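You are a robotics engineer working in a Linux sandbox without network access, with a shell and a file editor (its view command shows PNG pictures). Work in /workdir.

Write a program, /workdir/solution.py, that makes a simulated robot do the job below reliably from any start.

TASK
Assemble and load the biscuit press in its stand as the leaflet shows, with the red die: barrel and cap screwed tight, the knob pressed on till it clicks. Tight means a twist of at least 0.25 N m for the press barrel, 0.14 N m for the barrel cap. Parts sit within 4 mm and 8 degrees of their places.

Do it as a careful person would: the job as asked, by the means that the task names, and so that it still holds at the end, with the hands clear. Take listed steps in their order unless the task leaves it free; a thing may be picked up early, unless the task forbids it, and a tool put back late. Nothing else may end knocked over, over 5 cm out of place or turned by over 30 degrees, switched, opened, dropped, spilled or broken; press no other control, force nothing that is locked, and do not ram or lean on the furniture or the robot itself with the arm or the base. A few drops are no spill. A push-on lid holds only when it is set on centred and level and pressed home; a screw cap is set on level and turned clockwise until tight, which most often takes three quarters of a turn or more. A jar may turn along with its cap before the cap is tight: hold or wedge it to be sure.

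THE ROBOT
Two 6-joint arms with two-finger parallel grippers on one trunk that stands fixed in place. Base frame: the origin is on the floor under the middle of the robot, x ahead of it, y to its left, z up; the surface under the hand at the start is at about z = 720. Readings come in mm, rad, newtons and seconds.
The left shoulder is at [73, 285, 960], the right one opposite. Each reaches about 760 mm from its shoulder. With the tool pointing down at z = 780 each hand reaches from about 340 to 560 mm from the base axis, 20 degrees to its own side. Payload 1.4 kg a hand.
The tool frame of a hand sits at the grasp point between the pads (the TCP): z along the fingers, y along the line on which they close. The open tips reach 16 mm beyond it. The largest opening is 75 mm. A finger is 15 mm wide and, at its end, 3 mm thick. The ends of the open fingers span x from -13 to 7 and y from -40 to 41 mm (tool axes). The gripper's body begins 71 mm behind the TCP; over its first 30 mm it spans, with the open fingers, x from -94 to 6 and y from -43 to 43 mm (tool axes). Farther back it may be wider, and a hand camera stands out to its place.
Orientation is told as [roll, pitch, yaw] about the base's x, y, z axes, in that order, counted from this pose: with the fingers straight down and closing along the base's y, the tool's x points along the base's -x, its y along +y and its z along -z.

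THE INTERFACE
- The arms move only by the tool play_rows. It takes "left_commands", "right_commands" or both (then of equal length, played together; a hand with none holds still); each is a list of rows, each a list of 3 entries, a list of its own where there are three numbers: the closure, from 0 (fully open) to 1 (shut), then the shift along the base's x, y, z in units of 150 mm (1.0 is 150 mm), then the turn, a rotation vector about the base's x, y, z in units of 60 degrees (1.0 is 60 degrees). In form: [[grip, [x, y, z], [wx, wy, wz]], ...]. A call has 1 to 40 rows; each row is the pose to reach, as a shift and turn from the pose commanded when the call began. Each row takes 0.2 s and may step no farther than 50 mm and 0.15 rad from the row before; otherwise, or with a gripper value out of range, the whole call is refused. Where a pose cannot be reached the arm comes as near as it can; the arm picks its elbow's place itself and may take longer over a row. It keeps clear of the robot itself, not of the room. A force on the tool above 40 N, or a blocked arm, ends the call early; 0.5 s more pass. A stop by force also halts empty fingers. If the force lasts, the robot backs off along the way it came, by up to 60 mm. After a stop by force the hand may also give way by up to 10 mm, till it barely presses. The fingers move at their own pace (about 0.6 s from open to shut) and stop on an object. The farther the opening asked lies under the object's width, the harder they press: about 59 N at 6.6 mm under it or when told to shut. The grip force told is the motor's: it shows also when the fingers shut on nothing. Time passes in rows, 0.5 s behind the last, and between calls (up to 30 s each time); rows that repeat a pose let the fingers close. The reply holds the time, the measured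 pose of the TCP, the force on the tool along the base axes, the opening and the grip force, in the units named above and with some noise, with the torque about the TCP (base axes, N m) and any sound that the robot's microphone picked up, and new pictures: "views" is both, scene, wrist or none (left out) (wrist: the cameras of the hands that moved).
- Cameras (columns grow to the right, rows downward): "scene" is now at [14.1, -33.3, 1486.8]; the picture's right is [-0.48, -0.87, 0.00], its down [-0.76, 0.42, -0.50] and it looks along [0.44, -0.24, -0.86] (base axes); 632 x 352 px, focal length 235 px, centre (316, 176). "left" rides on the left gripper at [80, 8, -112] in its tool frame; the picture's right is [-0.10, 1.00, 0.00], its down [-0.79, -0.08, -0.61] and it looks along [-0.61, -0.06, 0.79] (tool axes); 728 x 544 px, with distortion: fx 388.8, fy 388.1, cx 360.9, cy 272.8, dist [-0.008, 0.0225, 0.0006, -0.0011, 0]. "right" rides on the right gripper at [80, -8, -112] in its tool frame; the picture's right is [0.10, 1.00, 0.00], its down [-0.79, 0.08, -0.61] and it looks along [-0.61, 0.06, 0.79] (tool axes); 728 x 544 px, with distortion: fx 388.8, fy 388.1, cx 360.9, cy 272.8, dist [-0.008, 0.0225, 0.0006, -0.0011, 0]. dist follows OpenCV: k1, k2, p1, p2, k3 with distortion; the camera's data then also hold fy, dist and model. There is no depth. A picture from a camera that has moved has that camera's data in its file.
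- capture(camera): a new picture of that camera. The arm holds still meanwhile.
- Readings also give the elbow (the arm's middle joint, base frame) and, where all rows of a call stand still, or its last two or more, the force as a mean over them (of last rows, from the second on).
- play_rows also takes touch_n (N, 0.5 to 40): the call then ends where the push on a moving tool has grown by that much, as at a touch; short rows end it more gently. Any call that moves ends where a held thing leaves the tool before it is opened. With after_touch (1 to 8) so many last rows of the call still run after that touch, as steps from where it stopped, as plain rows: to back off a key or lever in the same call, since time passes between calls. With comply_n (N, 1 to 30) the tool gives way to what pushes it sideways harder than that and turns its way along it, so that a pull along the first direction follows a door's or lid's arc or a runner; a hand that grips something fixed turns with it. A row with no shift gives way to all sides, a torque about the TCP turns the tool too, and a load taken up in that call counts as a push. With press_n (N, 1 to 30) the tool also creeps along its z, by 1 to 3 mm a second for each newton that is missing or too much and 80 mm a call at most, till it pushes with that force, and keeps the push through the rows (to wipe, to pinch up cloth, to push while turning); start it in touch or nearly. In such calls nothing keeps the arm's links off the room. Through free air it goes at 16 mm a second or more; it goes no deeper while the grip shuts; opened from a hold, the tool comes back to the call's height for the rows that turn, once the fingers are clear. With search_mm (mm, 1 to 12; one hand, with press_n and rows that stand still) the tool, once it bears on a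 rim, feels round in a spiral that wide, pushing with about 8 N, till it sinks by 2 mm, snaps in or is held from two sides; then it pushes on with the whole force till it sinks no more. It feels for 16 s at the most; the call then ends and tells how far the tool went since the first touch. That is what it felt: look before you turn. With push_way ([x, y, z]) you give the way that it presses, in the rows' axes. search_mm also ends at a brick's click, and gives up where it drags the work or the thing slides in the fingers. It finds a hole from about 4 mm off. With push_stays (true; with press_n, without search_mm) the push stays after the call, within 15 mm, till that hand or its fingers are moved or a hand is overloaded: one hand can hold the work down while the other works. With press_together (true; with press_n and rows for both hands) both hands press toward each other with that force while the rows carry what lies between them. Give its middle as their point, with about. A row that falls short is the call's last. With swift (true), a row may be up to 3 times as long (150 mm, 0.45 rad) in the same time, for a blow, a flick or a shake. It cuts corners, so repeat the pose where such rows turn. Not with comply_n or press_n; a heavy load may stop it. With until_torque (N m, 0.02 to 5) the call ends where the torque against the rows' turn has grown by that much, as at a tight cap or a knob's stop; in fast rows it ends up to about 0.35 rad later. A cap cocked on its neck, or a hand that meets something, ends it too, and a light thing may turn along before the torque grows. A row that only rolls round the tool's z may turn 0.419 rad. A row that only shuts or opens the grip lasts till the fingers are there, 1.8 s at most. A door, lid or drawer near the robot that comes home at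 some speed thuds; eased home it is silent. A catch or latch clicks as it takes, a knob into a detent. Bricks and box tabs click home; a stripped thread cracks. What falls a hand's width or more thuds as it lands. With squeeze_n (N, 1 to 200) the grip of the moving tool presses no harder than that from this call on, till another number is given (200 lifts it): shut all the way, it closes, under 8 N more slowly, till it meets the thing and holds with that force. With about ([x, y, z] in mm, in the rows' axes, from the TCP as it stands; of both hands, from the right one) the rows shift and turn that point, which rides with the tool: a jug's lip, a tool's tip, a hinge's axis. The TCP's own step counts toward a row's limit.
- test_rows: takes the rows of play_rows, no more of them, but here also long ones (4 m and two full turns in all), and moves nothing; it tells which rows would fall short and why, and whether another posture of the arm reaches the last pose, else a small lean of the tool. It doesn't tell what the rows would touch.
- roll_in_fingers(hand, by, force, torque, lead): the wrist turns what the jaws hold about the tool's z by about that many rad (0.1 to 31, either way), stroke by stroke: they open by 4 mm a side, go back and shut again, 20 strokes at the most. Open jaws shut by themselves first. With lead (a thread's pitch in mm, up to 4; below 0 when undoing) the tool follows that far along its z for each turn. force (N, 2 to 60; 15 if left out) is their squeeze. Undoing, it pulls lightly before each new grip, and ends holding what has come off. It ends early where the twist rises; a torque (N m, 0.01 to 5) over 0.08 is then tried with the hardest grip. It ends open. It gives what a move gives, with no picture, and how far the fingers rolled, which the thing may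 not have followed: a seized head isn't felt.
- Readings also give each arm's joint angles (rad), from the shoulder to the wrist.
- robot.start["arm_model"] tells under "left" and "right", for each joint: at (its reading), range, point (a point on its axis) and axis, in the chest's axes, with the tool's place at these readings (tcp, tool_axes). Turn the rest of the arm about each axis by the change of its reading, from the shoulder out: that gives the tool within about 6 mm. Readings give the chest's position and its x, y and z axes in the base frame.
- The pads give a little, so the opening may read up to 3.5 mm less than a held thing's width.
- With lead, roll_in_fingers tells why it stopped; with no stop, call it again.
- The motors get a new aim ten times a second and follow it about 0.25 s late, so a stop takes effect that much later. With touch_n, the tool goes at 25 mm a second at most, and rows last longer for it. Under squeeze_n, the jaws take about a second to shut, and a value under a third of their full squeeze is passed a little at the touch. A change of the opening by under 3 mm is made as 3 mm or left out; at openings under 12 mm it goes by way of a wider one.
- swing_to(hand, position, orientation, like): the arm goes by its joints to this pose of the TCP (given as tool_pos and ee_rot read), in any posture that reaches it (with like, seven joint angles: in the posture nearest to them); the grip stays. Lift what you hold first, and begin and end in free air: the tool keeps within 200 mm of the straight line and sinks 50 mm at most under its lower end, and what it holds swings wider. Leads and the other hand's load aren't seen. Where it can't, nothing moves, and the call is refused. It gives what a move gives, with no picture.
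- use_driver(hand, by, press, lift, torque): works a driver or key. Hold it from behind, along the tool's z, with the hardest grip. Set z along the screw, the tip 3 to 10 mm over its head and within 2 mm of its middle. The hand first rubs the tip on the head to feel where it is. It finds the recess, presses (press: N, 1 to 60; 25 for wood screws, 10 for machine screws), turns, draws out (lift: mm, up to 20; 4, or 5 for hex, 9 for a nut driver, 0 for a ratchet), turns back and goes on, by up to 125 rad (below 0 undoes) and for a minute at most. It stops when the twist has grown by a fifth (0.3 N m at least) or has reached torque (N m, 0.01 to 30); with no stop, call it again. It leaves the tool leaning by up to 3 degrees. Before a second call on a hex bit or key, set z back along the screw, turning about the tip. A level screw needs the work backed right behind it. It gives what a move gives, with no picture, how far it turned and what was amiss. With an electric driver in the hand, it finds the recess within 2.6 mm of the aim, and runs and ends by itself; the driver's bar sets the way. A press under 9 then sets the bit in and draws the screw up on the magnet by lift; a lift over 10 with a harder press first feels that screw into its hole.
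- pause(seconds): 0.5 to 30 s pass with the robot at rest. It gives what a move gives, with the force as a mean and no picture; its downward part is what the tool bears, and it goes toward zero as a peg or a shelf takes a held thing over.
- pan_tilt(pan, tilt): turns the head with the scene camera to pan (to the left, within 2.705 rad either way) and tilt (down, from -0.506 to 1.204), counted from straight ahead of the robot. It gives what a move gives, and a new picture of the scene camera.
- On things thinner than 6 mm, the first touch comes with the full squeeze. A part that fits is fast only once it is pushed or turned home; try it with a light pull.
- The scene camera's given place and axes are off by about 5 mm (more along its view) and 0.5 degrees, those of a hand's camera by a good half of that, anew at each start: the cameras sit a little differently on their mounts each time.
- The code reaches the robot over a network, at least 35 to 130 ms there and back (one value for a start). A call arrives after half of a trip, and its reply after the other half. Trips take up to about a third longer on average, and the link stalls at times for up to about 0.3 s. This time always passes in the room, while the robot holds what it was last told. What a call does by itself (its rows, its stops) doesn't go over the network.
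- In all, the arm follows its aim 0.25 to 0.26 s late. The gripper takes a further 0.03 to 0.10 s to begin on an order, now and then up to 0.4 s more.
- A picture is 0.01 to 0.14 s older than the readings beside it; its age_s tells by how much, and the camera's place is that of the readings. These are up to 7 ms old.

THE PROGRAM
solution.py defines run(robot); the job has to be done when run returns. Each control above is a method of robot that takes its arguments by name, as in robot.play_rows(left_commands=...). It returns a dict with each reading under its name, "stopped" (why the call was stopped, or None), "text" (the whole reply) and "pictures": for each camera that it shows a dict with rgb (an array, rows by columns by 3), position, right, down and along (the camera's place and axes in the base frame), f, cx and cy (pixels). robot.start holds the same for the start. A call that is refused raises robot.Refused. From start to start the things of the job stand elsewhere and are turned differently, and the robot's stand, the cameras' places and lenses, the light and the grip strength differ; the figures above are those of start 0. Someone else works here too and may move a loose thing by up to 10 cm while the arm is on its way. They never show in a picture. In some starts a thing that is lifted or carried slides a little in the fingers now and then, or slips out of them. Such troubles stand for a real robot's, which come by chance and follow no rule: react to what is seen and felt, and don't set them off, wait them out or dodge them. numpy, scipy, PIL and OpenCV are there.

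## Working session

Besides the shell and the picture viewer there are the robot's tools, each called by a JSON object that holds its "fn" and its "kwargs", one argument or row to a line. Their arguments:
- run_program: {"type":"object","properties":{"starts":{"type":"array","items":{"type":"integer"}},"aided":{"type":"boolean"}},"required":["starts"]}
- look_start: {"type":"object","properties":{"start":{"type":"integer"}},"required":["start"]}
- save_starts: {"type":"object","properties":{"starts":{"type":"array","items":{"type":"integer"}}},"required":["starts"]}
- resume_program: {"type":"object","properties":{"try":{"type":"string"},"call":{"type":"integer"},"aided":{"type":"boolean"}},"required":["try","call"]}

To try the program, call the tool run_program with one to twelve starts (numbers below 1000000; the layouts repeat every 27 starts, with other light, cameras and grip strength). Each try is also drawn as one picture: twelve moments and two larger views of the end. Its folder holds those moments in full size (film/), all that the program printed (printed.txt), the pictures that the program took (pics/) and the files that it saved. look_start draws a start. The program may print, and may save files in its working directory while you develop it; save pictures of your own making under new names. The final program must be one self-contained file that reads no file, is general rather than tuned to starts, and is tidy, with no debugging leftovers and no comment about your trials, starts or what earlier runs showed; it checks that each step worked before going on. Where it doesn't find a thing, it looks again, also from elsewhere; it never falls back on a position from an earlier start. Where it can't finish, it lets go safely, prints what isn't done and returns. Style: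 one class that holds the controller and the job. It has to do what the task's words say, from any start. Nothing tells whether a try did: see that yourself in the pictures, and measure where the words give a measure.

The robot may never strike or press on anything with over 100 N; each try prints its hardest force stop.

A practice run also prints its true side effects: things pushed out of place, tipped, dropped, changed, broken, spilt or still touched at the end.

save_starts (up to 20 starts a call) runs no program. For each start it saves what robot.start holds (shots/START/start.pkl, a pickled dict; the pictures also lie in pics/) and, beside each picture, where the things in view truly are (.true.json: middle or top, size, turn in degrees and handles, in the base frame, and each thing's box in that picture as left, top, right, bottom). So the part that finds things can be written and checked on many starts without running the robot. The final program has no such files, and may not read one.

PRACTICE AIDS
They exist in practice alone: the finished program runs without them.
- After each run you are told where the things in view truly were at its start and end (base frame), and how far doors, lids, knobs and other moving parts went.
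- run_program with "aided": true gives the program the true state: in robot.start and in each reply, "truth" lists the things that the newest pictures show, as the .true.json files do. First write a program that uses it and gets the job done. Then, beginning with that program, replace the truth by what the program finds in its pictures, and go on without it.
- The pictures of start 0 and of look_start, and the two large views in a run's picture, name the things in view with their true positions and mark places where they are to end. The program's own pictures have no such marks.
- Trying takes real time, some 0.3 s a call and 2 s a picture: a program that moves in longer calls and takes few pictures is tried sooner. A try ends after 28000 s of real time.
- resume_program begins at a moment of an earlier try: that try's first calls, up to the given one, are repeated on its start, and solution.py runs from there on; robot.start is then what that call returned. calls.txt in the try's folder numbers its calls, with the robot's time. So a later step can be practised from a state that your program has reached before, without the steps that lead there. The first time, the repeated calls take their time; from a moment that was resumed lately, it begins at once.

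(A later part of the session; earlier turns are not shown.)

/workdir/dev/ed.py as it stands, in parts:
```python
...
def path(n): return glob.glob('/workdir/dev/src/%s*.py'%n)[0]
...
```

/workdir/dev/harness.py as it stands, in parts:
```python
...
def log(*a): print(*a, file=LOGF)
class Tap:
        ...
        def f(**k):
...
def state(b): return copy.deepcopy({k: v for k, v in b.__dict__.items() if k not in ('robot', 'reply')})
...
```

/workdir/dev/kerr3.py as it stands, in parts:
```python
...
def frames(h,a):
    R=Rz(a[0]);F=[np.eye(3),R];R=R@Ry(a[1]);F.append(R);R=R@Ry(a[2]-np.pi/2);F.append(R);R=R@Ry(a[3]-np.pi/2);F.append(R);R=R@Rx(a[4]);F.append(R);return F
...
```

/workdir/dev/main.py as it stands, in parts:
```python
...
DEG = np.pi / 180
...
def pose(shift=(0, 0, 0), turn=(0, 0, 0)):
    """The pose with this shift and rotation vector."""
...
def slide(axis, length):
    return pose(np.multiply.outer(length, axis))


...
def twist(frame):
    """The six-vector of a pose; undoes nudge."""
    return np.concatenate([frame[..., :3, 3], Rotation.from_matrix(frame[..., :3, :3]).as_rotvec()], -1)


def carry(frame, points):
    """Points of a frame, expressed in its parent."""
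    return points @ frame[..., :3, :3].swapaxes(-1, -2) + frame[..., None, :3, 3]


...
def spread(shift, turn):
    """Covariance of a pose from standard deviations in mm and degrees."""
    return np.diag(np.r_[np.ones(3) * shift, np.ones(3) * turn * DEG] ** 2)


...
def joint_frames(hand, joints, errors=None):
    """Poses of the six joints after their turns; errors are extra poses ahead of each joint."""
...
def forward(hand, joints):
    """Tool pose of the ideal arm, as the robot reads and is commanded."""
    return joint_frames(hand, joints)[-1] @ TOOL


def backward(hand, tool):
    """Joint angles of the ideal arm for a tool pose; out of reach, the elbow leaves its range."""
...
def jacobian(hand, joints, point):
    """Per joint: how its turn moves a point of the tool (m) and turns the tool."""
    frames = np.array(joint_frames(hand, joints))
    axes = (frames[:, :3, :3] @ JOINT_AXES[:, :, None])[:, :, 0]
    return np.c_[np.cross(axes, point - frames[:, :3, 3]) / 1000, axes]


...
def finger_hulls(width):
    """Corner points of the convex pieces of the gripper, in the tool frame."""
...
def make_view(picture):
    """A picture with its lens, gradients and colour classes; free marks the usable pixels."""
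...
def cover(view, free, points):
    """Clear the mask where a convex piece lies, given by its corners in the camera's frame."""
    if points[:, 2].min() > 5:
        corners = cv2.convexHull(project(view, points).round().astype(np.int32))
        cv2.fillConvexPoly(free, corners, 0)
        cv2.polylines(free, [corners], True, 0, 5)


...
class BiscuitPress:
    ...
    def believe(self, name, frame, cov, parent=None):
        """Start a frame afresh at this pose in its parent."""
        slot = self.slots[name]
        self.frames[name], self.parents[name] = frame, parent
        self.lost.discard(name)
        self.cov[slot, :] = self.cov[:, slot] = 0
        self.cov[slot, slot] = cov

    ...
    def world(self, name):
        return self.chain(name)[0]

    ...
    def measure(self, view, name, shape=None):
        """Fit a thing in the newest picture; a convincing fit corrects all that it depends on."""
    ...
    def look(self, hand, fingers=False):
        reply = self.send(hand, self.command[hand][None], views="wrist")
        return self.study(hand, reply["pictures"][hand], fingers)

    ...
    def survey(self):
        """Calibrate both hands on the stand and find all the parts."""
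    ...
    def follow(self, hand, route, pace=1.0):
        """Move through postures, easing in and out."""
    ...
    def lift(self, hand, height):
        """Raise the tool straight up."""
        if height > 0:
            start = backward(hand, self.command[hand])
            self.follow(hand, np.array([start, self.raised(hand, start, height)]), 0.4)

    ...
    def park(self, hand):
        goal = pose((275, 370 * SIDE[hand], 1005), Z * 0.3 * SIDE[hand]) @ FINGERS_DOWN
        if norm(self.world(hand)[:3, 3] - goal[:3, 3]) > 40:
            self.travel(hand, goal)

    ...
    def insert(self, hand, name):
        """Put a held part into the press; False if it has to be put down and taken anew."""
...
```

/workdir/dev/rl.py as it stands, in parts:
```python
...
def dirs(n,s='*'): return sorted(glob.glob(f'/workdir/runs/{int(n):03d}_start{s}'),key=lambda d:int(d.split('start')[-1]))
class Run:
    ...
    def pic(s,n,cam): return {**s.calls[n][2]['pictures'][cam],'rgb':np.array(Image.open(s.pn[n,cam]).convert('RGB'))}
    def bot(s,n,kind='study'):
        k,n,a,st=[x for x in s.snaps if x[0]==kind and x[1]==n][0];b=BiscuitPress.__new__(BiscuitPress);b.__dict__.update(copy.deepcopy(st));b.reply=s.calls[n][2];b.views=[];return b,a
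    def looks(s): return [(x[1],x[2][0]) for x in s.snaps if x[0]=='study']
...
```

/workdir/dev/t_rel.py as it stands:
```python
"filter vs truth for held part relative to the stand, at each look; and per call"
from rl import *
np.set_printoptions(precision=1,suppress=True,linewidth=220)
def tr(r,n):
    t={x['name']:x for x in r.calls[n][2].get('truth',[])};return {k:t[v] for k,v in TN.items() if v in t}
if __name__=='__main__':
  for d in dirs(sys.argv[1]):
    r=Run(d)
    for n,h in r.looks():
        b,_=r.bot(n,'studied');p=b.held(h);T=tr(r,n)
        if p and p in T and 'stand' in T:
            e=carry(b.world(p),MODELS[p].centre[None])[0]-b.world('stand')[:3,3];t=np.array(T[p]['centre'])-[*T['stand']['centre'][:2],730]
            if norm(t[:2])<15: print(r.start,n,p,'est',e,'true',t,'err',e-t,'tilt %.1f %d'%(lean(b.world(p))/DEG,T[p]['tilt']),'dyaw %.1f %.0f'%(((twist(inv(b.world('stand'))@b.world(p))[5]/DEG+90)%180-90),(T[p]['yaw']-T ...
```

View /workdir/runs/015_start6/film/07_347s.png

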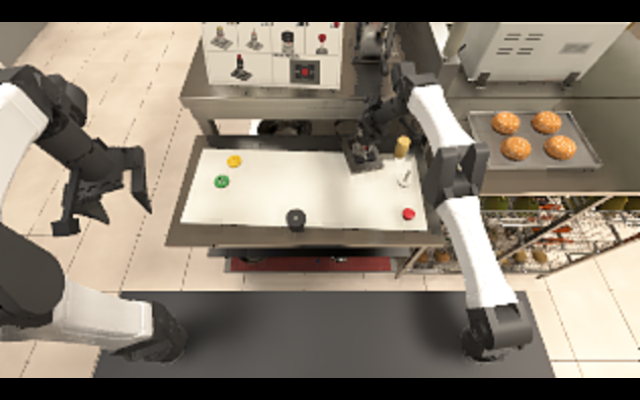

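```bash
cd /workdir/dev; export OMP_NUM_THREADS=1 OPENBLAS_NUM_THREADS=1; cat > /tmp/a.py <<'E'
import sys;sys.path.insert(0,'/workdir/dev')
from t_rel import *
np.set_printoptions(precision=2)
r=Run(15,6)
b0,_=r.bot(111,'studied')
for n,h in [x for x in r.looks() if x[0] in (146,157,168,190,215,218,220,222,226,228,235,237,242,244)]:
  best=None
  for sc in (0,.6,1.2):
    b,_=r.bot(n)
    b.frames=copy.deepcopy(b0.frames);b.cov=b0.cov.copy();b.parents=dict(b0.parents);b.lost=set()
    pred=b.world(h)
    v=make_view(r.pic(n,h));v.camera=(h,'camera')
    for piece in finger_hulls(75): cover(v,v.free,carry(inv(b.frames[h,'camera']),piece))
    T=pose(sc*np.array([-3.5,-17,-5.7]))@pose(pred[:3,3])@pose(turn=sc*np.array([0,.61,-2.14])*DEG)@pose(-pred[:3,3])@pred
    b.believe((h,'jitter'),inv(pred)@T,spread(4,.6))
    for k in ('stand','board','cap','green die','yellow die','knob','plunger','stand','board'): b.measure(v,k)
    sco=sum(x.support for x in v.seen.values() if x.good);T=b.world(h)
    if best is None or sco>best[0]: best=(sco,b.joints[h],(T-pred)[:3,3],twist(T@inv(pred))[3:]/DEG,{k[:3]:round(float(x.support),2) for k,x in v.seen.items()})
  print(n,h[0],*best[1:])
for n in (3,111,146,190,215,244):
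    print(n,{k:(t['centre'],t['yaw'],t['tilt']) for k,t in tr(r,n).items() if k in('stand','board','green die','cap')})
E
python /tmp/a.py
```

```text
146 r [0.19 1.33 0.36 1.01 0.69 0.97] [ -4.27 -20.28  -7.13] [ 0.03  0.71 -2.35] {'sta': 0.7, 'boa': 0.91, 'cap': 0.82, 'gre': 0.8, 'yel': 0.81}
157 r [0.18 1.34 0.34 1.02 0.69 0.97] [ -5.38 -19.55  -6.81] [-0.02  0.65 -2.2 ] {'sta': 0.65, 'boa': 0.94, 'cap': 0.84, 'gre': 0.78, 'yel': 0.69}
168 r [0.18 1.32 0.4  0.98 0.69 0.97] [ -4.68 -19.54  -7.45] [-0.01  0.65 -2.23] {'sta': 0.68, 'boa': 0.91, 'cap': 0.8, 'gre': 0.8, 'yel': 0.75}
190 r [0.18 1.35 0.34 1.01 0.69 0.97] [ -5.72 -20.42  -7.72] [ 0.07  0.58 -2.43] {'sta': 0.67, 'boa': 0.92, 'cap': 0.78, 'gre': 0.79, 'yel': 0.81}
215 r [ 0.42  1.08  0.74  0.75 -0.6  -0.71] [-6.81  0.49  3.21] [-0.13  0.37  1.05] {'sta': 0.6}
218 r [ 0.06  0.56  1.8  -0.06  0.06  0.07] [-1.88 -3.86  1.16] [-0.04 -0.18 -0.24] {'sta': 0.44, 'boa': 0.83}
220 r [ 0.06  0.71  1.67 -0.07  0.07  0.07] [-0.26 -1.14  0.3 ] [-0.16 -0.28 -0.17] {'sta': 0.6, 'boa': 0.93, 'plu': 0.89}
222 r [ 0.06  0.8   1.57 -0.05  0.07  0.06] [-0.66 -2.2   0.48] [-0.45 -0.4  -0.63] {'sta': 0.58, 'boa': 0.93, 'plu': 0.89}
226 r [0.06 0.76 1.55 0.04 0.08 0.07] [-2.74 -5.05  0.86] [-0.24  0.19  0.4 ] {'sta': 0.7, 'boa': 0.36}
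228 r [ 0.33  0.79  0.94  0.61 -0.05 -0.07] [ 0.02 -0.19 -0.06] [-0.01  0.   -0.02] {}
235 l [-0.48  0.36  1.52  1.1   0.02 -0.  ] [-0.95 -2.07 -0.26] [ 0.07 -0.19 -0.01] {'sta': 0.69, 'boa': 0.99, 'cap': 0.82, 'gre': 0.87, 'yel': 0.97, 'kno': 0.91, 'plu': 0.89}
237 l [-0.17  0.22  1.71  1.05  0.02 -0.  ] [-0.56 -0.44  0.19] [-0.02 -0.02 -0.16] {'sta': 0.75, 'boa': 0.98, 'cap': 0.89, 'gre': 0.82, 'yel': 0.99}
242 r [ 0.66  0.58  1.21  1.14  0.   -0.03] [ 0.04 -0.91  0.56] [ 0.01  0.15 -0.08] {'sta': 0.67, 'boa': 0.74, 'cap': 0.83, 'yel': 0.0}
244 r [ 0.42  0.28  1.66  1.   -0.01 -0.04] [-0.26 -0.69 -0.09] [-0.01  0.08 -0.06] {'sta': 0.27, 'boa': 0.89, 'cap': 0.78, 'gre': 0.92, 'yel': 0.87, 'kno': 0.69, 'plu': 0.69}
3 {'stand': ([637.0, -131.0, 744.0], -167.0, 0), 'green die': ([527.0, 316.0, 734.0], -92.0, 0), 'cap': ([393.0, 76.0, 739.0], 103.0, 0)}
111 {'stand': ([637.0, -131.0, 744.0], -167.0, 0), 'green die': ([527.0, 316.0, 734.0], -92.0, 0), 'cap': ([393.0, 76.0, 739.0], 103.0, 0), 'board': ([512.0, 51.0, 725.0], -92.0, 0)}
146 {'stand': ([638.0, -130.0, 744.0], -167.0, 0), 'green die': ([527.0, 316.0, 734.0], -92.0, 0), 'cap': ([393.0, 76.0, 739.0], 103.0, 0), 'board': ([512.0, 51.0, 725.0], -92.0, 0)}
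190 {'stand': ([638.0, -129.0, 744.0], -167.0, 0), 'green die': ([527.0, 316.0, 734.0], -92.0, 0), 'cap': ([393.0, 76.0, 739.0], 103.0, 0), 'board': ([512.0, 52.0, 725.0], -92.0, 0)}
215 {'stand': ([639.0, -129.0, 744.0], -168.0, 0), 'green die': ([527.0, 316.0, 734.0], -92.0, 0), 'cap': ([393.0, 76.0, 739.0], 103.0, 0), 'board': ([512.0, 52.0, 725.0], -92.0, 0)}
244 {'stand': ([639.0, -129.0, 744.0], -168.0, 0), 'green die': ([527.0, 316.0, 734.0], -92.0, 0), 'cap': ([393.0, 76.0, 739.0], 103.0, 0), 'board': ([512.0, 52.0, 725.0], -92.0, 0)}
```

```bash
cd /workdir/dev; export OMP_NUM_THREADS=1 OPENBLAS_NUM_THREADS=1; cat > /tmp/a.py <<'E'
import sys;sys.path.insert(0,'/workdir/dev')
from t_rel import *
np.set_printoptions(precision=2)
r=Run(15,6)
E={113:([-2.03,-9.88,-3.79],[.14,.27,-1.28]),124:([-3.75,-16.64,-6.04],[.04,.54,-2.06]),146:([-4.27,-20.28,-7.13],[.03,.71,-2.35]),190:([-5.72,-20.42,-7.72],[.07,.58,-2.43])}
b0,_=r.bot(111,'studied')
for n,(t,w) in E.items():
    b,_=r.bot(n);q=b.joints['right'];b.frames=b0.frames;P=b.world('right')
    J=jacobian('right',q,P[:3,3]).T
    print(n,q,'dq deg',solve(J,np.r_[np.array(t)/1000,np.array(w)*DEG])/DEG)
    fr=joint_frames('right',q);print('   J4',fr[3][:3,3],'J5',fr[4][:3,3],'cam',(P@b.frames['right','camera'])[:3,3],'toolz',P[:3,2],'toolx',P[:3,0])
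    print('   cmd-read',(backward('right',b.command['right'])-q)/DEG)
print(r.calls[124][2]['text'][:1500])
print(r.calls[0][2]['arm_model']['right'])
E
python /tmp/a.py
```

```text
113 [0.15 1.17 0.55 0.95 0.69 0.95] dq deg [-0.96 -3.33  7.43 -4.16  0.01 -0.48]
   J4 [ 568.82 -222.05 1083.28] J5 [ 601.67 -217.01 1017.16] cam [ 586.94 -283.2   883.12] toolz [ 0.22  0.68 -0.7 ] toolx [-0.2  -0.67 -0.71]
   cmd-read [-0.18  1.36 -1.52  1.11  0.05  0.13]
124 [0.17 1.29 0.44 0.98 0.7  0.98] dq deg [ -1.54  -8.76  18.94 -10.09  -0.1   -0.68]
   J4 [ 577.3  -209.79 1053.6 ] J5 [ 607.89 -204.46  986.43] cam [ 594.55 -272.01  852.89] toolz [ 0.18  0.68 -0.71] toolx [-0.18 -0.68 -0.71]
   cmd-read [-0.3   0.01  0.6  -0.54  0.36  0.06]
146 [0.19 1.33 0.36 1.01 0.69 0.97] dq deg [ -1.87 -16.15  34.21 -17.79  -0.06  -0.65]
   J4 [ 577.67 -202.19 1052.72] J5 [ 608.6  -196.35  985.75] cam [ 595.76 -264.86  852.54] toolz [ 0.18  0.68 -0.71] toolx [-0.17 -0.69 -0.7 ]
   cmd-read [-0.12  3.27 -7.14  3.72  0.33 -0.02]
190 [0.18 1.35 0.34 1.01 0.69 0.97] dq deg [ -1.85 -24.65  51.72 -27.01  -0.09  -0.77]
   J4 [ 578.8  -203.06 1049.31] J5 [ 610.25 -197.18  982.59] cam [ 597.43 -265.23  849.13] toolz [ 0.18  0.68 -0.71] toolx [-0.18 -0.69 -0.71]
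   cmd-read [-0.06  1.32 -2.9   1.63  0.14  0.09]
t: 305.0
left_tool_pos: [274.3, 375.2, 1004.5]
left_ee_rot: [0.028, 0.019, 0.269]
left_wrist_force: [0.1, -0.9, -0.2]
left_mean force: [0.28, -0.02, -0.18]
left_moment: [0.0, 0.0, -0.01]
left_gripper_width: 74.9
left_finger_force: 0.2
left_joint angles: [-0.311, 0.014, 0.0, 1.717, 1.428, 1.599, -0.042]
left_elbow: [82.9, 307.0, 1224.2]
right_tool_pos: [635.1, -120.1, 839.0]
right_ee_rot: [-0.039, -0.799, 1.332]
right_wrist_force: [-1.2, -0.5, 0.3]
right_mean force: [-1.18, 0.08, 0.02]
right_moment: [-0.01, 0.0, -0.02]
right_gripper_width: 74.9
right_finger_force: 0.1
right_joint angles: [0.173, 1.29, 0.0, 0.44, 0.977, 0.876, -0.983]
right_elbow: [330.0, -252.8, 1032.9]
right joints allow a turn about the tool's z of: [0.0, -1.047]
chest position: [-0.0, -0.1, 960.1]
chest axes: [[1.0, 0.0, 0.0], [0.0, 1.0, 0.0], [0.0, 0.0, 1.0]]
head pan, tilt: [0.0, 1.052]
{'at': [0.46653, 0.15708, 0.0, 1.50412, 1.47428, 1.56294, 0.46775], 'range': [[-2.58309, 3.01942], [-1.53589, 2.05949], [0.0, 0.0], [0.03491, 3.05433], [-1.53589, 1.53589], [0.03491, 3.10669], [-2.05949, 2.05949]], 'point': [[60.0, -300.0, -40.9], [77.9, -291.0, 0.0], [77.9, -291.0, 0.0], [114.7, -272.4, 260.8], [337.5, -160.2, 298.4], [373.2, -142.3, 224.6], [338.0, -159.7, 189.1]], 'axis': [[0.0, 0.0, 1.0], [-0.4497, 0.8932, 0.0], [0.0, 0.0, 0.0], [-0.4497, 0.8932, 0.0], [-0.4497, 0.8932, 0.0], [-0.8931, -0.4497, -0.0062], [0.002, 0.0098, -1.0]], 'slides': [False, False, False, False, False, False, False], 'tcp': [294.2, -158.4, 58.0], 'tool_axes': [[-1.0, 0.0012, -0.0019], [0.0012, 1.0, 0.0098], [0.002, 0.0098, -1.0]]}
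```

```bash
cd /workdir/dev; export OMP_NUM_THREADS=1 OPENBLAS_NUM_THREADS=1; cat > /tmp/a.py <<'E'
import sys,re;sys.path.insert(0,'/workdir/dev')
from t_rel import *
np.set_printoptions(precision=2)
for run in (10,11,12,15):
  for d in dirs(run):
    try:r=Run(d)
    except Exception as e: print(d,e);continue
    txt=open(d+'/out.txt').read();k=0
    for n,h in r.looks():
        J=np.array(r.calls[n][2][h+'_joint angles']);q=np.r_[J[[0,1,3,4]],np.pi/2-J[5],-J[6]]
        if (q[2]<0.7 or abs(q[4])>0.55) and not (run==15 and r.start==6 and 112<n<200):
            m=re.search(r'#%d look \w+ (.*)'%n,txt);k+=1
            if k<9: print(run,r.start,n,h[0],q,m and m.group(1)[:110])
E
python /tmp/a.py | cut -c1-190; cat x_lag.py | head -30; cat build.py
```

```text
10 12 76 r [0.28 0.99 1.13 0.86 0.71 1.72] stand:0.45/1 board:0.84/3 green:0.38/0 yellow:0.80/0 die:0.98/3 dough:0.61/2 !barrel:0.03/2 !ring:0.11/1
10 24 63 l [ 0.72  1.25  0.61  1.21  0.02 -0.03] stand:0.47/14 board:0.64/3 !die:0.23/1 knob:0.39/6 !dough:0.03/0 cap:0.72/1 !ring:0.07/8
10 24 70 l [ 0.71  1.38  0.36  1.33  0.01 -0.02] stand:0.54/7 board:0.78/4 die:0.78/9 knob:0.64/3 !dough:0.06/0 !ring:0.05/10
10 24 73 l [ 0.71  1.25  0.48  1.35  0.01 -0.02] stand:0.52/5 board:0.69/10 !die:0.18/0 knob:0.61/1 dough:0.82/1 cap:0.88/2 !ring:0.03/17
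10 24 86 l [ 0.92  0.83  1.4   0.57 -0.9  -1.11] stand:0.70/3 board:0.79/3 yellow:0.87/3 dough:0.85/0 barrel:0.66/0 !ring:0.06/15
10 24 89 l [ 0.96  0.91  1.28  0.6  -1.   -1.12] stand:0.82/4 board:0.78/2 yellow:0.85/1 dough:0.83/2 barrel:0.72/0 !ring:0.12/11
10 24 97 l [ 1.02  0.93  1.38  0.46 -1.19 -1.28] stand:0.37/26 board:0.42/1 yellow:0.62/4 dough:0.79/33 barrel:0.66/0 !ring:0.06/3
12 24 71 l [ 0.71  1.16  0.67  1.07  0.   -0.03] stand:0.61/1 board:0.89/2 die:0.78/0 dough:0.92/3 ring:0.48/1 plunger:0.85/1
12 24 74 l [ 0.71  1.19  0.67  1.03  0.01 -0.03] stand:0.63/1 board:0.90/1 die:0.76/0 dough:0.97/1 ring:0.38/2 plunger:0.75/0
12 24 96 l [ 0.95  0.9   1.23  0.68 -0.97 -1.11] stand:0.84/1 board:0.85/2 yellow:0.89/1 die:0.38/0 dough:0.86/2 barrel:0.63/0 !ring:0.32/1
12 24 99 l [ 0.96  0.93  1.25  0.62 -0.99 -1.12] stand:0.85/1 board:0.80/2 yellow:0.82/1 dough:0.77/1 barrel:0.70/0 ring:0.41/1
12 24 106 l [ 0.95  0.93  1.25  0.61 -1.   -1.12] stand:0.79/2 board:0.78/1 yellow:0.87/1 dough:0.75/1 barrel:0.72/0 ring:0.41/0
12 24 111 l [ 0.96  0.94  1.27  0.57 -1.   -1.11] stand:0.85/4 board:0.79/1 yellow:0.88/0 dough:0.73/2 barrel:0.68/0 ring:0.44/2
12 24 122 l [ 0.95  0.94  1.26  0.57 -0.98 -1.1 ] stand:0.84/2 board:0.82/0 yellow:0.88/1 dough:0.77/1 barrel:0.60/2 ring:0.44/1
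12 24 136 l [ 0.95  0.93  1.28  0.53 -1.   -1.07] stand:0.78/1 board:0.82/0 yellow:0.86/1 dough:0.76/1 barrel:0.60/13 ring:0.46/3
12 26 71 r [ 0.84  1.02  1.33  0.1   0.56 -1.79] board:0.56/1 green:0.77/0 !barrel:0.22/22
12 26 83 r [ 0.21  0.53  2.01 -0.33  0.56  0.35] stand:0.92/2 board:0.82/0 green:0.89/1 yellow:0.90/2 !die:0.35/0 barrel:0.73/0 !ring:0.31/2
12 26 86 r [ 0.2   0.58  2.04 -0.42  0.57  0.36] stand:0.80/3 board:0.68/1 green:0.85/2 yellow:0.87/1 barrel:0.67/0 !ring:0.31/0
12 26 93 r [ 0.21  0.57  2.03 -0.43  0.57  0.35] stand:0.84/2 board:0.71/0 green:0.82/1 yellow:0.90/1 barrel:0.71/0 ring:0.37/2
12 26 100 r [ 0.21  0.58  2.03 -0.43  0.57  0.35] stand:0.89/2 board:0.72/0 green:0.84/1 yellow:0.85/1 barrel:0.71/0 ring:0.38/1
12 26 106 r [ 0.21  0.6   2.05 -0.49  0.57  0.35] stand:0.73/5 board:0.80/0 green:0.88/1 yellow:0.89/0 barrel:0.69/0 ring:0.40/1
12 26 116 r [ 0.15  0.67  1.89 -0.27  0.82  0.59] stand:0.77/3 board:0.76/1 green:0.85/3 yellow:0.88/0 barrel:0.72/6 !ring:0.31/3
12 26 130 r [ 0.16  0.67  1.89 -0.28  0.82  0.58] stand:0.84/2 board:0.80/2 green:0.86/0 yellow:0.87/0 barrel:0.65/5 ring:0.51/6
15 3 93 r [ 0.94  0.84  1.62  0.94 -0.98  1.22] stand:0.65/6 board:0.91/5 !die:0.06/0 knob:0.80/2 dough:0.94/1 cap:0.74/1 barrel:0.55/0 ring:0.46/1 plunger:0.
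15 3 96 r [ 0.94  0.9   1.63  0.89 -1.    1.21] stand:0.65/1 board:0.84/4 !die:0.07/1 knob:0.82/1 dough:0.96/1 cap:0.71/0 barrel:0.58/0 ring:0.47/0 plunger:0.
15 3 106 r [ 0.94  0.8   1.61  1.02 -1.01  1.21] stand:0.63/2 board:0.95/4 knob:0.86/0 dough:0.96/1 cap:0.85/1 !barrel:0.25/2 ring:0.52/0 plunger:0.93/1
15 6 78 r [ 1.    0.96  1.3   0.77 -0.65  1.63] stand:0.75/1 board:0.89/7 cap:0.91/3 !barrel:0.05/1
15 6 215 r [ 0.42  1.07  0.74  0.75 -0.6  -0.71] !stand:0.09/0 dough:0.72/28 !barrel:0.09/20 !ring:0.03/1
15 6 250 r [ 0.82  0.58  1.77  0.56 -0.75 -1.34] stand:0.53/1 board:0.89/6 knob:0.73/2 !dough:0.18/34 barrel:0.47/0 ring:0.36/0 plunger:0.62/1
15 6 258 r [ 0.82  0.53  1.72  0.66 -0.76 -1.33] stand:0.63/6 board:0.76/2 knob:0.83/5 !dough:0.34/11 barrel:0.57/1 ring:0.41/2 plunger:0.54/1
15 6 270 r [ 1.09  0.75  1.78  0.62 -0.66  1.44] board:0.62/1 knob:0.83/2 dough:0.83/0 cap:0.89/4
15 6 272 r [ 1.04  0.82  1.82  0.47 -0.67  1.52] board:0.55/0 knob:0.79/2 dough:0.83/2 cap:0.83/1
15 6 274 r [ 1.    0.86  1.83  0.38 -0.67  1.58] board:0.51/1 knob:0.76/3 dough:0.80/2 cap:0.67/2
15 6 278 r [ 1.    0.78  1.83  0.46 -0.66  1.58] board:0.51/2 knob:0.77/2 !dough:0.18/27 cap:0.76/2
15 8 394 l [ 0.12  0.99  1.47  1.12  0.55 -0.77] stand:0.55/1 board:0.70/1 die:0.73/2 dough:0.74/1 barrel:0.47/0 !ring:0.23/2
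15 8 396 l [ 0.15  1.    1.53  1.03  0.56 -0.79] stand:0.42/0 board:0.55/2 die:0.69/1 barrel:0.49/0 !ring:0.26/5
15 8 402 l [ 0.15  0.94  1.52  1.08  0.56 -0.79] stand:0.54/2 board:0.63/2 die:0.65/0 dough:0.88/1 barrel:0.49/0 !ring:0.28/1
15 26 75 r [ 0.84  1.02  1.34  0.11  0.55 -1.79] board:0.51/3 green:0.80/1 !barrel:0.31/22
15 26 108 l [ 0.86  1.21  0.65  0.59 -0.8  -0.7 ] barrel:0.72/5
15 26 116 l [ 0.86  1.23  0.74  0.48 -0.79 -0.7 ] stand:0.49/1 barrel:0.71/0 ring:0.69/3
15 26 126 l [ 0.86  1.22  0.75  0.48 -0.8  -0.69] stand:0.45/1 barrel:0.66/4 ring:0.64/6
15 26 136 l [ 0.87  1.26  0.67  0.55 -0.81 -0.72] stand:0.35/1 barrel:0.63/3 ring:0.76/7
15 26 146 l [ 0.87  1.3   0.61  0.59 -0.82 -0.74] !stand:0.30/1 barrel:0.73/1 ring:0.59/3
15 26 154 l [ 0.87  1.28  0.65  0.55 -0.81 -0.72] !stand:0.35/0 barrel:0.67/1 ring:0.66/1
15 26 163 l [ 0.87  1.24  0.73  0.49 -0.8  -0.7 ] stand:0.41/1 barrel:0.69/2 ring:0.62/1
def body(b):
    D = []; rng = np.random.default_rng(1)
    b.park('left'); h = 'right'
    def go(tag, qs):
        r = b.send(h, forward(h, np.atleast_2d(qs))); D.append((tag, np.atleast_2d(qs)[-1], b.joints[h].copy(), r[h + '_wrist_force'], r[h + '_moment']))
    for P in (pose((400, -110, 900), Z * 0.5) @ spin(Y, -0.13) @ FINGERS_DOWN,):
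        b.travel(h, P); q0 = b.aim(h, P)
        for k in np.r_[1:13, 11:-13:-1, -11:1]: go('tri', q0 + k * 0.15 * DEG * np.array([1, 1, -1, 1, 1, 1]))
        b.note(b.robot.pause(seconds=5)); D.append(('pause', q0, b.joints[h].copy(), 0, 0))
        for name, seq in (('d1', SHAKE_FADE), ('d2', 2 * 0.82 ** np.arange(14) * (-1) ** np.arange(14)),
                          ('d3', np.repeat(np.linspace(1.6, 0.2, 8) * (-1) ** np.arange(8), 2)),
                          ('d4', np.linspace(2.5, 0.1, 24) * (-1) ** np.arange(24))):
            for i in range(8):
                q = q0 + rng.normal(0, 0.7, 6) * DEG
                go(name, q + np.outer(np.r_[seq, 0], SHAKE))
        for n in (1, 4, 12):
            for i in range(6):
                qa = backward(h, b.command[h]); q = q0 + (-1) ** i * rng.uniform(1, 2, 6) * DEG * np.array([1, 1, -1, 1, 1, 1])
                go('ramp%d' % n, np.linspace(qa, q, n + 1)[1:])
        for rep in range(2):
            for z in np.r_[0:-30:-1.5]: go('down', backward(h, slide(Z, z) @ P))
    pickle.dump(D, open('lag.pkl', 'wb'))
import glob,sys
src=''.join(open(f).read() for f in sorted(glob.glob('/workdir/dev/src/[0-9]*.py')))
open('/workdir/dev/main.py','w').write(src)
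if len(sys.argv)>1:
    if sys.argv[1]!='final': src+='\n\n'+open('/workdir/dev/harness.py').read()+'\n'+''.join(open('/workdir/dev/'+a+'.py').read() for a in sys.argv[1:] if a!='dev')
    open('/workdir/solution.py','w').write(src)
```

```bash
cd /workdir/dev; cat > x_far.py <<'E'
def body(b):
    b.find = lambda name, views, needed=0.4, f=b.find: f(name, views, needed) if name in ('stand', 'green die', 'yellow die', 'cap', 'die', 'dough', 'knob') else True
    b.survey(); h = 'right'; b.park('left')
    keep = state(b)
    for q0 in ([0.18, 1.35, 0.32, 1.04, 0.69, 0.97], [0.30, 1.35, 0.32, 0.72, 0.0, 0.0], [0.45, 1.35, 0.32, 1.03, -0.69, -1.0]):
        P = slide(Z, 25) @ forward(h, np.array(q0)); q = np.array(q0) + [0, -0.05, 0, 0.05, 0, 0]
        for e in (1.0, 0.8, 0.68, 0.58, 0.45, 0.33, 0.58, 0.8):
            qq = q + np.array([0, -0.49, 1, -0.51, 0, 0]) * (e - q[2])
            if e == 1.0: b.follow(h, np.array([backward(h, b.command[h]), qq + [0, -0.2, 0, 0.1, 0, 0], qq]))
            else: b.follow(h, np.array([backward(h, b.command[h]), qq]))
            b.frames, b.cov = copy.deepcopy(keep['frames']), keep['cov'].copy()
            log('elbow', e, b.joints[h]); b.look(h)
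        b.lift(h, 40)
    b.park(h)
E
python build.py x_far; cd ..; python -c "import solution"
```

```text
(no output)
```

{"fn": "run_program", "kwargs": {
  "starts": [6,33,7],
  "aided": true
}}

```text
start 6: the program crashed; ended at 116 s after 76 calls; force stops 0; side effects: none; picture: runs/016_start6/film.png
truly, at the start (base frame, mm): press stand middle [637.0, -131.0, 744.0], turned -167.0 degrees; winged nose ring middle [434.0, -101.0, 742.0], turned -38.0 degrees; flower die middle [374.0, 193.0, 734.0], turned 148.0 degrees; dough log middle [636.0, -259.0, 765.0], turned 38.0 degrees; plunger middle [525.0, -258.0, 763.0], turned 72.0 degrees; press barrel middle [487.0, 2.0, 757.0], turned -27.0 degrees; barrel cap middle [393.0, 76.0, 739.0], turned 103.0 degrees; plunger knob middle [402.0, -249.0, 744.0], turned -171.0 degrees; white prep board middle [512.0, 51.0, 725.0], turned -92.0 degrees; clover die middle [527.0, 316.0, 734.0], turned -92.0 degrees; ring die middle [606.0, 288.0, 734.0], turned -92.0 degrees; sugared doughnut middle [528.0, -519.0, 888.0]
truly, at the end (base frame, mm): press stand middle [637.0, -131.0, 744.0], turned -167.0 degrees; winged nose ring middle [434.0, -101.0, 742.0], turned -38.0 degrees; flower die middle [374.0, 193.0, 734.0], turned 148.0 degrees; dough log middle [636.0, -259.0, 765.0], turned 38.0 degrees; plunger middle [525.0, -258.0, 763.0], turned 72.0 degrees; press barrel middle [487.0, 2.0, 757.0], turned -27.0 degrees; barrel cap middle [393.0, 76.0, 739.0], turned 103.0 degrees; plunger knob middle [402.0, -249.0, 744.0], turned -171.0 degrees; sugared doughnut middle [528.0, -519.0, 888.0]; clover die middle [527.0, 316.0, 734.0], turned -92.0 degrees; doughnut tray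 middle [575.0, -580.0, 878.0], turned -90.0 degrees; sugared doughnut middle [620.0, -521.0, 888.0]; cooking apple middle [471.0, -474.0, 666.0], turned -8.0 degrees; ring die middle [606.0, 288.0, 734.0], turned -92.0 degrees; cooking apple middle [479.0, -567.0, 666.0], turned -29.0 degrees; sugared doughnut middle [621.0, -638.0, 888.0]
truly, parts that move: pasta roller crank turns from 0 (shut) to 360 (open) degrees: -0 at the start, -0 to -0 on the way, -0 at the end
Traceback (most recent call last):
  File "solution.py", line 1677, in run
    finally: finish(b)
             ~~~~~~^^^
  File "solution.py", line 1671, in finish
    pickle.dump((calls, SNAPS), open('log.pkl', 'wb'))
    ~~~~~~~~~~~^^^^^^^^^^^^^^^^^^^^^^^^^^^^^^^^^^^^^^^
AttributeError: Can't get local object 'body.<locals>.<lambda>'

start 33: the program crashed; ended at 116 s after 76 calls; force stops 0; side effects: none; picture: runs/016_start33/film.png
truly, at the start (base frame, mm): press stand middle [637.0, -131.0, 744.0], turned -167.0 degrees; winged nose ring middle [434.0, -101.0, 742.0], turned -38.0 degrees; flower die middle [374.0, 193.0, 734.0], turned 148.0 degrees; dough log middle [636.0, -259.0, 765.0], turned 38.0 degrees; plunger middle [525.0, -258.0, 763.0], turned 72.0 degrees; press barrel middle [487.0, 2.0, 757.0], turned -27.0 degrees; barrel cap middle [393.0, 76.0, 739.0], turned 103.0 degrees; plunger knob middle [402.0, -249.0, 744.0], turned -171.0 degrees; white prep board middle [512.0, 51.0, 725.0], turned -92.0 degrees; clover die middle [527.0, 316.0, 734.0], turned -92.0 degrees; ring die middle [606.0, 288.0, 734.0], turned -92.0 degrees; cooking apple middle [471.0, -474.0, 666.0], turned -8.0 degrees
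truly, at the end (base frame, mm): press stand middle [637.0, -131.0, 744.0], turned -167.0 degrees; winged nose ring middle [434.0, -101.0, 742.0], turned -38.0 degrees; flower die middle [374.0, 193.0, 734.0], turned 148.0 degrees; dough log middle [636.0, -259.0, 765.0], turned 38.0 degrees; plunger middle [525.0, -258.0, 763.0], turned 72.0 degrees; press barrel middle [487.0, 2.0, 757.0], turned -27.0 degrees; barrel cap middle [393.0, 76.0, 739.0], turned 103.0 degrees; plunger knob middle [402.0, -249.0, 744.0], turned -171.0 degrees; sugared doughnut middle [528.0, -519.0, 888.0]; clover die middle [527.0, 316.0, 734.0], turned -92.0 degrees; doughnut tray middle [575.0, -580.0, 878.0], turned -90.0 degrees; sugared doughnut middle [620.0, -521.0, 888.0]; cooking apple middle [471.0, -474.0, 666.0], turned -8.0 degrees; ring die middle [606.0, 288.0, 734.0], turned -92.0 degrees; cooking apple middle [479.0, -567.0, 666.0], turned -29.0 degrees; sugared doughnut middle [621.0, -638.0, 888.0]
truly, parts that move: pasta roller crank turns from 0 (shut) to 360 (open) degrees: -0 at the start, -0 to -0 on the way, -0 at the end; pasta roller front roll turns from 0 (shut) to 360 (open) degrees: 0 at the start, 0 to 0 on the way, 0 at the end; pasta roller back roll turns from 0 (shut) to 360 (open) degrees: -0 at the start, -0 to -0 on the way, -0 at the end
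Traceback (most recent call last):
  File "solution.py", line 1677, in run
    finally: finish(b)
             ~~~~~~^^^
  File "solution.py", line 1671, in finish
    pickle.dump((calls, SNAPS), open('log.pkl', 'wb'))
    ~~~~~~~~~~~^^^^^^^^^^^^^^^^^^^^^^^^^^^^^^^^^^^^^^^
AttributeError: Can't get local object 'body.<locals>.<lambda>'

start 7: the program crashed; ended at 119 s after 76 calls; force stops 0; side effects: none; picture: runs/016_start7/film.png
truly, at the start (base frame, mm): press stand middle [587.0, 52.0, 744.0], turned -161.0 degrees; winged nose ring middle [440.0, 228.0, 742.0], turned -85.0 degrees; flower die middle [382.0, 60.0, 734.0], turned 24.0 degrees; dough log middle [587.0, -148.0, 765.0], turned -35.0 degrees; plunger middle [540.0, -308.0, 763.0], turned 112.0 degrees; press barrel middle [369.0, 357.0, 757.0], turned -34.0 degrees; barrel cap middle [430.0, -270.0, 739.0], turned -63.0 degrees; plunger knob middle [354.0, -175.0, 744.0], turned -105.0 degrees; sugared doughnut middle [478.0, -519.0, 888.0]; white prep board middle [479.0, 47.0, 725.0], turned -91.0 degrees; sugared doughnut middle [570.0, -521.0, 888.0]; clover die middle [487.0, 312.0, 734.0], turned -91.0 degrees; doughnut tray middle [525.0, -580.0, 878.0], turned -90.0 degrees; cooking apple middle [421.0, -474.0, 666.0], turned -8.0 degrees; ring die middle [567.0, 286.0, 734.0], turned -91.0 degrees; cooking apple middle [535.0, -467.0, 666.0], turned 2.0 degrees
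truly, at the end (base frame, mm): press stand middle [587.0, 52.0, 744.0], turned -161.0 degrees; winged nose ring middle [440.0, 228.0, 742.0], turned -85.0 degrees; flower die middle [382.0, 60.0, 734.0], turned 24.0 degrees; dough log middle [587.0, -148.0, 765.0], turned -35.0 degrees; plunger middle [540.0, -308.0, 763.0], turned 112.0 degrees; press barrel middle [369.0, 357.0, 757.0], turned -34.0 degrees; barrel cap middle [430.0, -270.0, 739.0], turned -63.0 degrees; plunger knob middle [354.0, -175.0, 744.0], turned -105.0 degrees; sugared doughnut middle [478.0, -519.0, 888.0]; clover die middle [487.0, 312.0, 734.0], turned -91.0 degrees; sugared doughnut middle [570.0, -521.0, 888.0]; doughnut tray middle [525.0, -580.0, 878.0], turned -90.0 degrees; sugared doughnut middle [480.0, -638.0, 888.0]; cooking apple middle [421.0, -474.0, 666.0], turned -8.0 degrees; ring die middle [567.0, 286.0, 734.0], turned -91.0 degrees; sugared doughnut middle [571.0, -638.0, 888.0]
truly, parts that move: pasta roller crank turns from 0 (shut) to 360 (open) degrees: -0 at the start, -0 to -0 on the way, -0 at the end
Traceback (most recent call last):
  File "solution.py", line 1677, in run
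    finally: finish(b)
             ~~~~~~^^^
  File "solution.py", line 1671, in finish
    pickle.dump((calls, SNAPS), open('log.pkl', 'wb'))
    ~~~~~~~~~~~^^^^^^^^^^^^^^^^^^^^^^^^^^^^^^^^^^^^^^^
AttributeError: Can't get local object 'body.<locals>.<lambda>'
```

```bash
cd /workdir/dev; for s in 6 33 7; do echo == $s; sed -n '/^elbow/,$p' ../runs/016_start$s/out.txt | grep -v '^end' | paste - - | cut -c1-170; done; ls ../runs/016_start6 ../runs/016_start6/pics | head -20
```

```text
== 6
elbow 1.0 [0.18 0.95 1.01 0.74 0.69 0.97]	   #26 look right stand:0.66/1 board:0.90/0 green:0.86/0 yellow:0.87/0 die:0.47/2 cap:0.50/0
elbow 0.8 [0.18 1.06 0.81 0.84 0.69 0.97]	   #28 look right stand:0.78/1 board:0.88/1 green:0.86/0 yellow:0.85/0 die:0.58/2 cap:0.49/0
elbow 0.68 [0.18 1.11 0.69 0.9  0.69 0.97]	   #30 look right stand:0.79/3 board:0.85/7 green:0.85/0 yellow:0.87/0 die:0.51/2 cap:0.39/0
elbow 0.58 [0.18 1.16 0.59 0.95 0.69 0.97]	   #32 look right stand:0.77/23 board:0.83/22 green:0.84/1 yellow:0.84/1 die:0.48/2 cap:0.37/0
elbow 0.45 [0.19 1.23 0.45 1.03 0.69 0.97]	   #34 look right !stand:0.16/9 board:0.47/20 green:0.84/1 yellow:0.83/1 die:0.42/2 !cap:0.29/1
elbow 0.33 [0.18 1.28 0.36 1.07 0.69 0.98]	   #36 look right !stand:0.16/22 board:0.43/28 green:0.82/1 yellow:0.85/3 die:0.45/1 !cap:0.27/1
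elbow 0.58 [0.17 1.18 0.58 0.96 0.69 0.97]	   #38 look right !stand:0.15/2 board:0.50/21 green:0.78/0 yellow:0.84/1 die:0.44/1 !cap:0.28/1
elbow 0.8 [0.17 1.07 0.8  0.85 0.69 0.97]	   #40 look right stand:0.75/6 board:0.83/12 green:0.86/1 yellow:0.85/1 die:0.48/1 cap:0.46/0
elbow 1.0 [0.3  0.95 1.01 0.42 0.   0.  ]	   #43 look right stand:0.65/1 board:1.00/0
elbow 0.8 [0.3  1.05 0.83 0.5  0.   0.  ]	   #45 look right stand:0.73/1 board:1.00/0
elbow 0.68 [0.3  1.1  0.71 0.56 0.   0.  ]	   #47 look right stand:0.83/2 board:1.00/0
elbow 0.58 [0.3  1.15 0.61 0.62 0.   0.  ]	   #49 look right !stand:0.26/4 board:0.59/5
elbow 0.45 [0.31 1.2  0.52 0.66 0.   0.01]	   #51 look right !stand:0.25/1 !board:0.33/6
elbow 0.33 [0.31 1.25 0.41 0.72 0.   0.01]	   #53 look right !stand:0.21/13 !board:0.17/7
elbow 0.58 [0.29 1.18 0.59 0.63 0.   0.  ]	   #55 look right !stand:0.29/7 board:0.38/1
elbow 0.8 [ 0.3   1.08  0.79  0.53 -0.    0.  ]	   #57 look right stand:0.69/5 board:1.00/0
elbow 1.0 [ 0.45  0.96  1.01  0.73 -0.69 -1.  ]	   #60 look right stand:0.69/2 board:0.94/1 dough:0.85/0
elbow 0.8 [ 0.45  1.06  0.79  0.84 -0.69 -1.  ]	   #62 look right stand:0.68/1 board:0.95/1 dough:0.90/0
elbow 0.68 [ 0.45  1.12  0.68  0.89 -0.69 -1.  ]	   #64 look right stand:0.69/2 board:1.00/1 dough:0.86/0
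elbow 0.58 [ 0.45  1.17  0.58  0.95 -0.69 -1.  ]	   #66 look right stand:0.59/7 board:0.57/2 dough:0.89/0
elbow 0.45 [ 0.46  1.24  0.43  1.02 -0.69 -1.  ]	   #68 look right !stand:0.31/16 board:0.72/0 dough:0.87/10
elbow 0.33 [ 0.46  1.28  0.36  1.05 -0.69 -0.99]	   #70 look right !stand:0.24/5 board:0.82/0 dough:0.87/17
elbow 0.58 [ 0.44  1.19  0.56  0.96 -0.69 -1.  ]	   #72 look right stand:0.57/15 !board:0.32/0 dough:0.81/1
elbow 0.8 [ 0.45  1.08  0.78  0.85 -0.69 -1.  ]	   #74 look right stand:0.60/1 board:1.00/2 dough:0.80/0
== 33
elbow 1.0 [0.18 0.96 0.99 0.76 0.69 0.97]	   #26 look right stand:0.79/1 board:0.91/2 green:0.86/0 yellow:0.90/0 die:0.78/0 cap:0.51/1
elbow 0.8 [0.18 1.05 0.81 0.84 0.69 0.97]	   #28 look right stand:0.89/1 board:0.88/2 green:0.88/0 yellow:0.90/0 die:0.75/0 !cap:0.27/0
elbow 0.68 [0.18 1.11 0.69 0.89 0.69 0.97]	   #30 look right stand:0.86/3 board:0.87/4 green:0.92/0 yellow:0.90/0 die:0.67/0 !cap:0.16/18
elbow 0.58 [0.19 1.17 0.58 0.95 0.69 0.97]	   #32 look right stand:0.83/25 board:0.84/20 green:0.92/0 yellow:0.90/0 die:0.52/1 !cap:0.17/17
elbow 0.45 [0.19 1.22 0.47 1.01 0.69 0.97]	   #34 look right !stand:0.09/8 board:0.51/19 green:0.91/1 yellow:0.90/2 die:0.52/1 !cap:0.17/17
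elbow 0.33 [0.19 1.26 0.39 1.05 0.69 0.97]	   #36 look right !stand:0.10/1 board:0.44/22 green:0.93/1 yellow:0.90/3 die:0.66/1 !cap:0.19/14
elbow 0.58 [0.18 1.18 0.58 0.96 0.69 0.97]	   #38 look right !stand:0.13/1 board:0.55/22 green:0.89/0 yellow:0.90/1 die:0.57/0 !cap:0.28/1
elbow 0.8 [0.18 1.07 0.8  0.85 0.69 0.97]	   #40 look right stand:0.82/2 board:0.90/4 green:0.80/0 yellow:0.88/0 die:0.54/1 cap:0.35/1
elbow 1.0 [0.3  0.96 1.   0.42 0.   0.  ]	   #43 look right stand:0.84/1 board:1.00/1
elbow 0.8 [0.3  1.06 0.81 0.52 0.   0.  ]	   #45 look right stand:0.78/0
elbow 0.68 [0.3  1.11 0.7  0.57 0.   0.  ]	   #47 look right stand:0.82/3
elbow 0.58 [0.31 1.16 0.59 0.63 0.   0.  ]	   #49 look right !stand:0.20/5
elbow 0.45 [0.31 1.22 0.48 0.69 0.   0.  ]	   #51 look right stand:0.67/4
elbow 0.33 [0.3  1.28 0.36 0.75 0.   0.01]	   #53 look right stand:0.40/2
elbow 0.58 [0.29 1.18 0.58 0.64 0.   0.  ]	   #55 look right !stand:0.01/1
elbow 0.8 [0.3  1.07 0.79 0.53 0.   0.  ]	   #57 look right stand:0.85/4 board:1.00/1
elbow 1.0 [ 0.45  0.96  1.01  0.73 -0.69 -1.  ]	   #60 look right stand:0.74/1 board:0.98/0 dough:0.90/0
elbow 0.8 [ 0.45  1.06  0.81  0.83 -0.69 -1.  ]	   #62 look right stand:0.79/1 board:0.98/0 dough:0.88/0
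elbow 0.68 [ 0.45  1.11  0.7   0.88 -0.69 -1.  ]	   #64 look right stand:0.80/1 board:0.99/0 dough:0.88/0
elbow 0.58 [ 0.45  1.16  0.6   0.93 -0.69 -1.  ]	   #66 look right stand:0.74/5 board:0.94/0 dough:0.91/0
elbow 0.45 [ 0.46  1.21  0.49  0.99 -0.69 -0.99]	   #68 look right !stand:0.34/3 dough:0.91/6
elbow 0.33 [ 0.45  1.27  0.38  1.04 -0.69 -0.99]	   #70 look right !stand:0.21/14 dough:0.95/13
elbow 0.58 [ 0.44  1.18  0.59  0.95 -0.69 -1.  ]	   #72 look right stand:0.58/16 board:0.58/1 dough:0.92/0
elbow 0.8 [ 0.44  1.07  0.8   0.84 -0.69 -1.  ]	   #74 look right stand:0.76/4 board:0.98/0 dough:0.88/0
== 7
elbow 1.0 [0.18 0.95 1.01 0.74 0.69 0.97]	   #26 look right stand:0.72/4 board:0.74/1 green:0.88/0 yellow:0.87/0 die:0.81/1 dough:0.70/2
elbow 0.8 [0.18 1.05 0.81 0.84 0.68 0.97]	   #28 look right stand:0.75/6 board:0.77/5 green:0.93/0 yellow:0.94/0 die:0.90/0 dough:0.75/1
elbow 0.68 [0.18 1.12 0.68 0.9  0.68 0.97]	   #30 look right stand:0.73/4 board:0.72/4 green:0.88/0 yellow:0.93/0 die:0.84/0 dough:0.71/3
elbow 0.58 [0.18 1.17 0.57 0.96 0.69 0.97]	   #32 look right stand:0.81/3 board:0.69/1 green:0.89/0 yellow:0.91/0 die:0.93/0 dough:0.65/5
elbow 0.45 [0.18 1.22 0.48 1.   0.69 0.97]	   #34 look right stand:0.79/3 board:0.70/2 green:0.88/0 yellow:0.90/0 die:0.89/0 dough:0.69/1
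elbow 0.33 [0.18 1.28 0.35 1.07 0.69 0.97]	   #36 look right stand:0.78/3 board:0.72/3 green:0.87/0 yellow:0.88/0 die:0.91/0 dough:0.69/2
elbow 0.58 [0.18 1.18 0.58 0.96 0.69 0.97]	   #38 look right stand:0.79/2 board:0.75/4 green:0.88/0 yellow:0.91/0 die:0.92/0 dough:0.65/4
elbow 0.8 [0.18 1.07 0.8  0.85 0.69 0.97]	   #40 look right stand:0.77/5 board:0.73/7 green:0.92/0 yellow:0.91/0 die:0.91/1 dough:0.76/1
elbow 1.0 [ 0.3   0.96  1.    0.43 -0.   -0.  ]	   #43 look right stand:0.66/2
elbow 0.8 [ 0.3   1.06  0.8   0.52 -0.   -0.  ]	   #45 look right stand:0.75/2
elbow 0.68 [ 0.3   1.11  0.69  0.6   0.   -0.  ]	   #47 look right stand:0.66/1
elbow 0.58 [ 0.3   1.15  0.6   0.67 -0.   -0.01]	   #49 look right stand:0.71/1
elbow 0.45 [ 0.3   1.21  0.47  0.75 -0.01 -0.01]	   #51 look right stand:0.61/0
elbow 0.33 [ 0.3   1.27  0.35  0.82 -0.   -0.01]	   #53 look right stand:0.65/1
elbow 0.58 [ 0.3   1.18  0.54  0.71 -0.01 -0.01]	   #55 look right stand:0.65/0
elbow 0.8 [ 0.3   1.08  0.8   0.53 -0.   -0.01]	   #57 look right stand:0.73/0
elbow 1.0 [ 0.45  0.97  0.99  0.75 -0.69 -1.  ]	   #60 look right board:0.84/1 dough:0.88/2
elbow 0.8 [ 0.45  1.07  0.78  0.85 -0.69 -1.  ]	   #62 look right board:0.97/1 dough:0.89/3
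elbow 0.68 [ 0.45  1.12  0.68  0.89 -0.69 -1.  ]	   #64 look right board:0.95/1 dough:0.79/3
elbow 0.58 [ 0.45  1.17  0.58  0.95 -0.69 -1.  ]	   #66 look right board:0.92/1 dough:0.78/3
elbow 0.45 [ 0.45  1.23  0.46  1.01 -0.69 -1.  ]	   #68 look right dough:0.80/1
elbow 0.33 [ 0.45  1.29  0.33  1.07 -0.69 -1.  ]	   #70 look right dough:0.85/2
elbow 0.58 [ 0.45  1.18  0.56  0.96 -0.69 -1.  ]	   #72 look right board:0.91/2 dough:0.78/2
elbow 0.8 [ 0.45  1.08  0.79  0.85 -0.69 -1.  ]	   #74 look right board:0.87/2 dough:0.87/2
../runs/016_start6:
calls.txt
film
film.png
log.pkl
out.txt
pics
printed.txt
solution.py

../runs/016_start6/pics:
000_left.json
000_left.png
000_right.json
000_right.png
000_scene.json
000_scene.png
004_scene.json
004_scene.png
007_left.json
```

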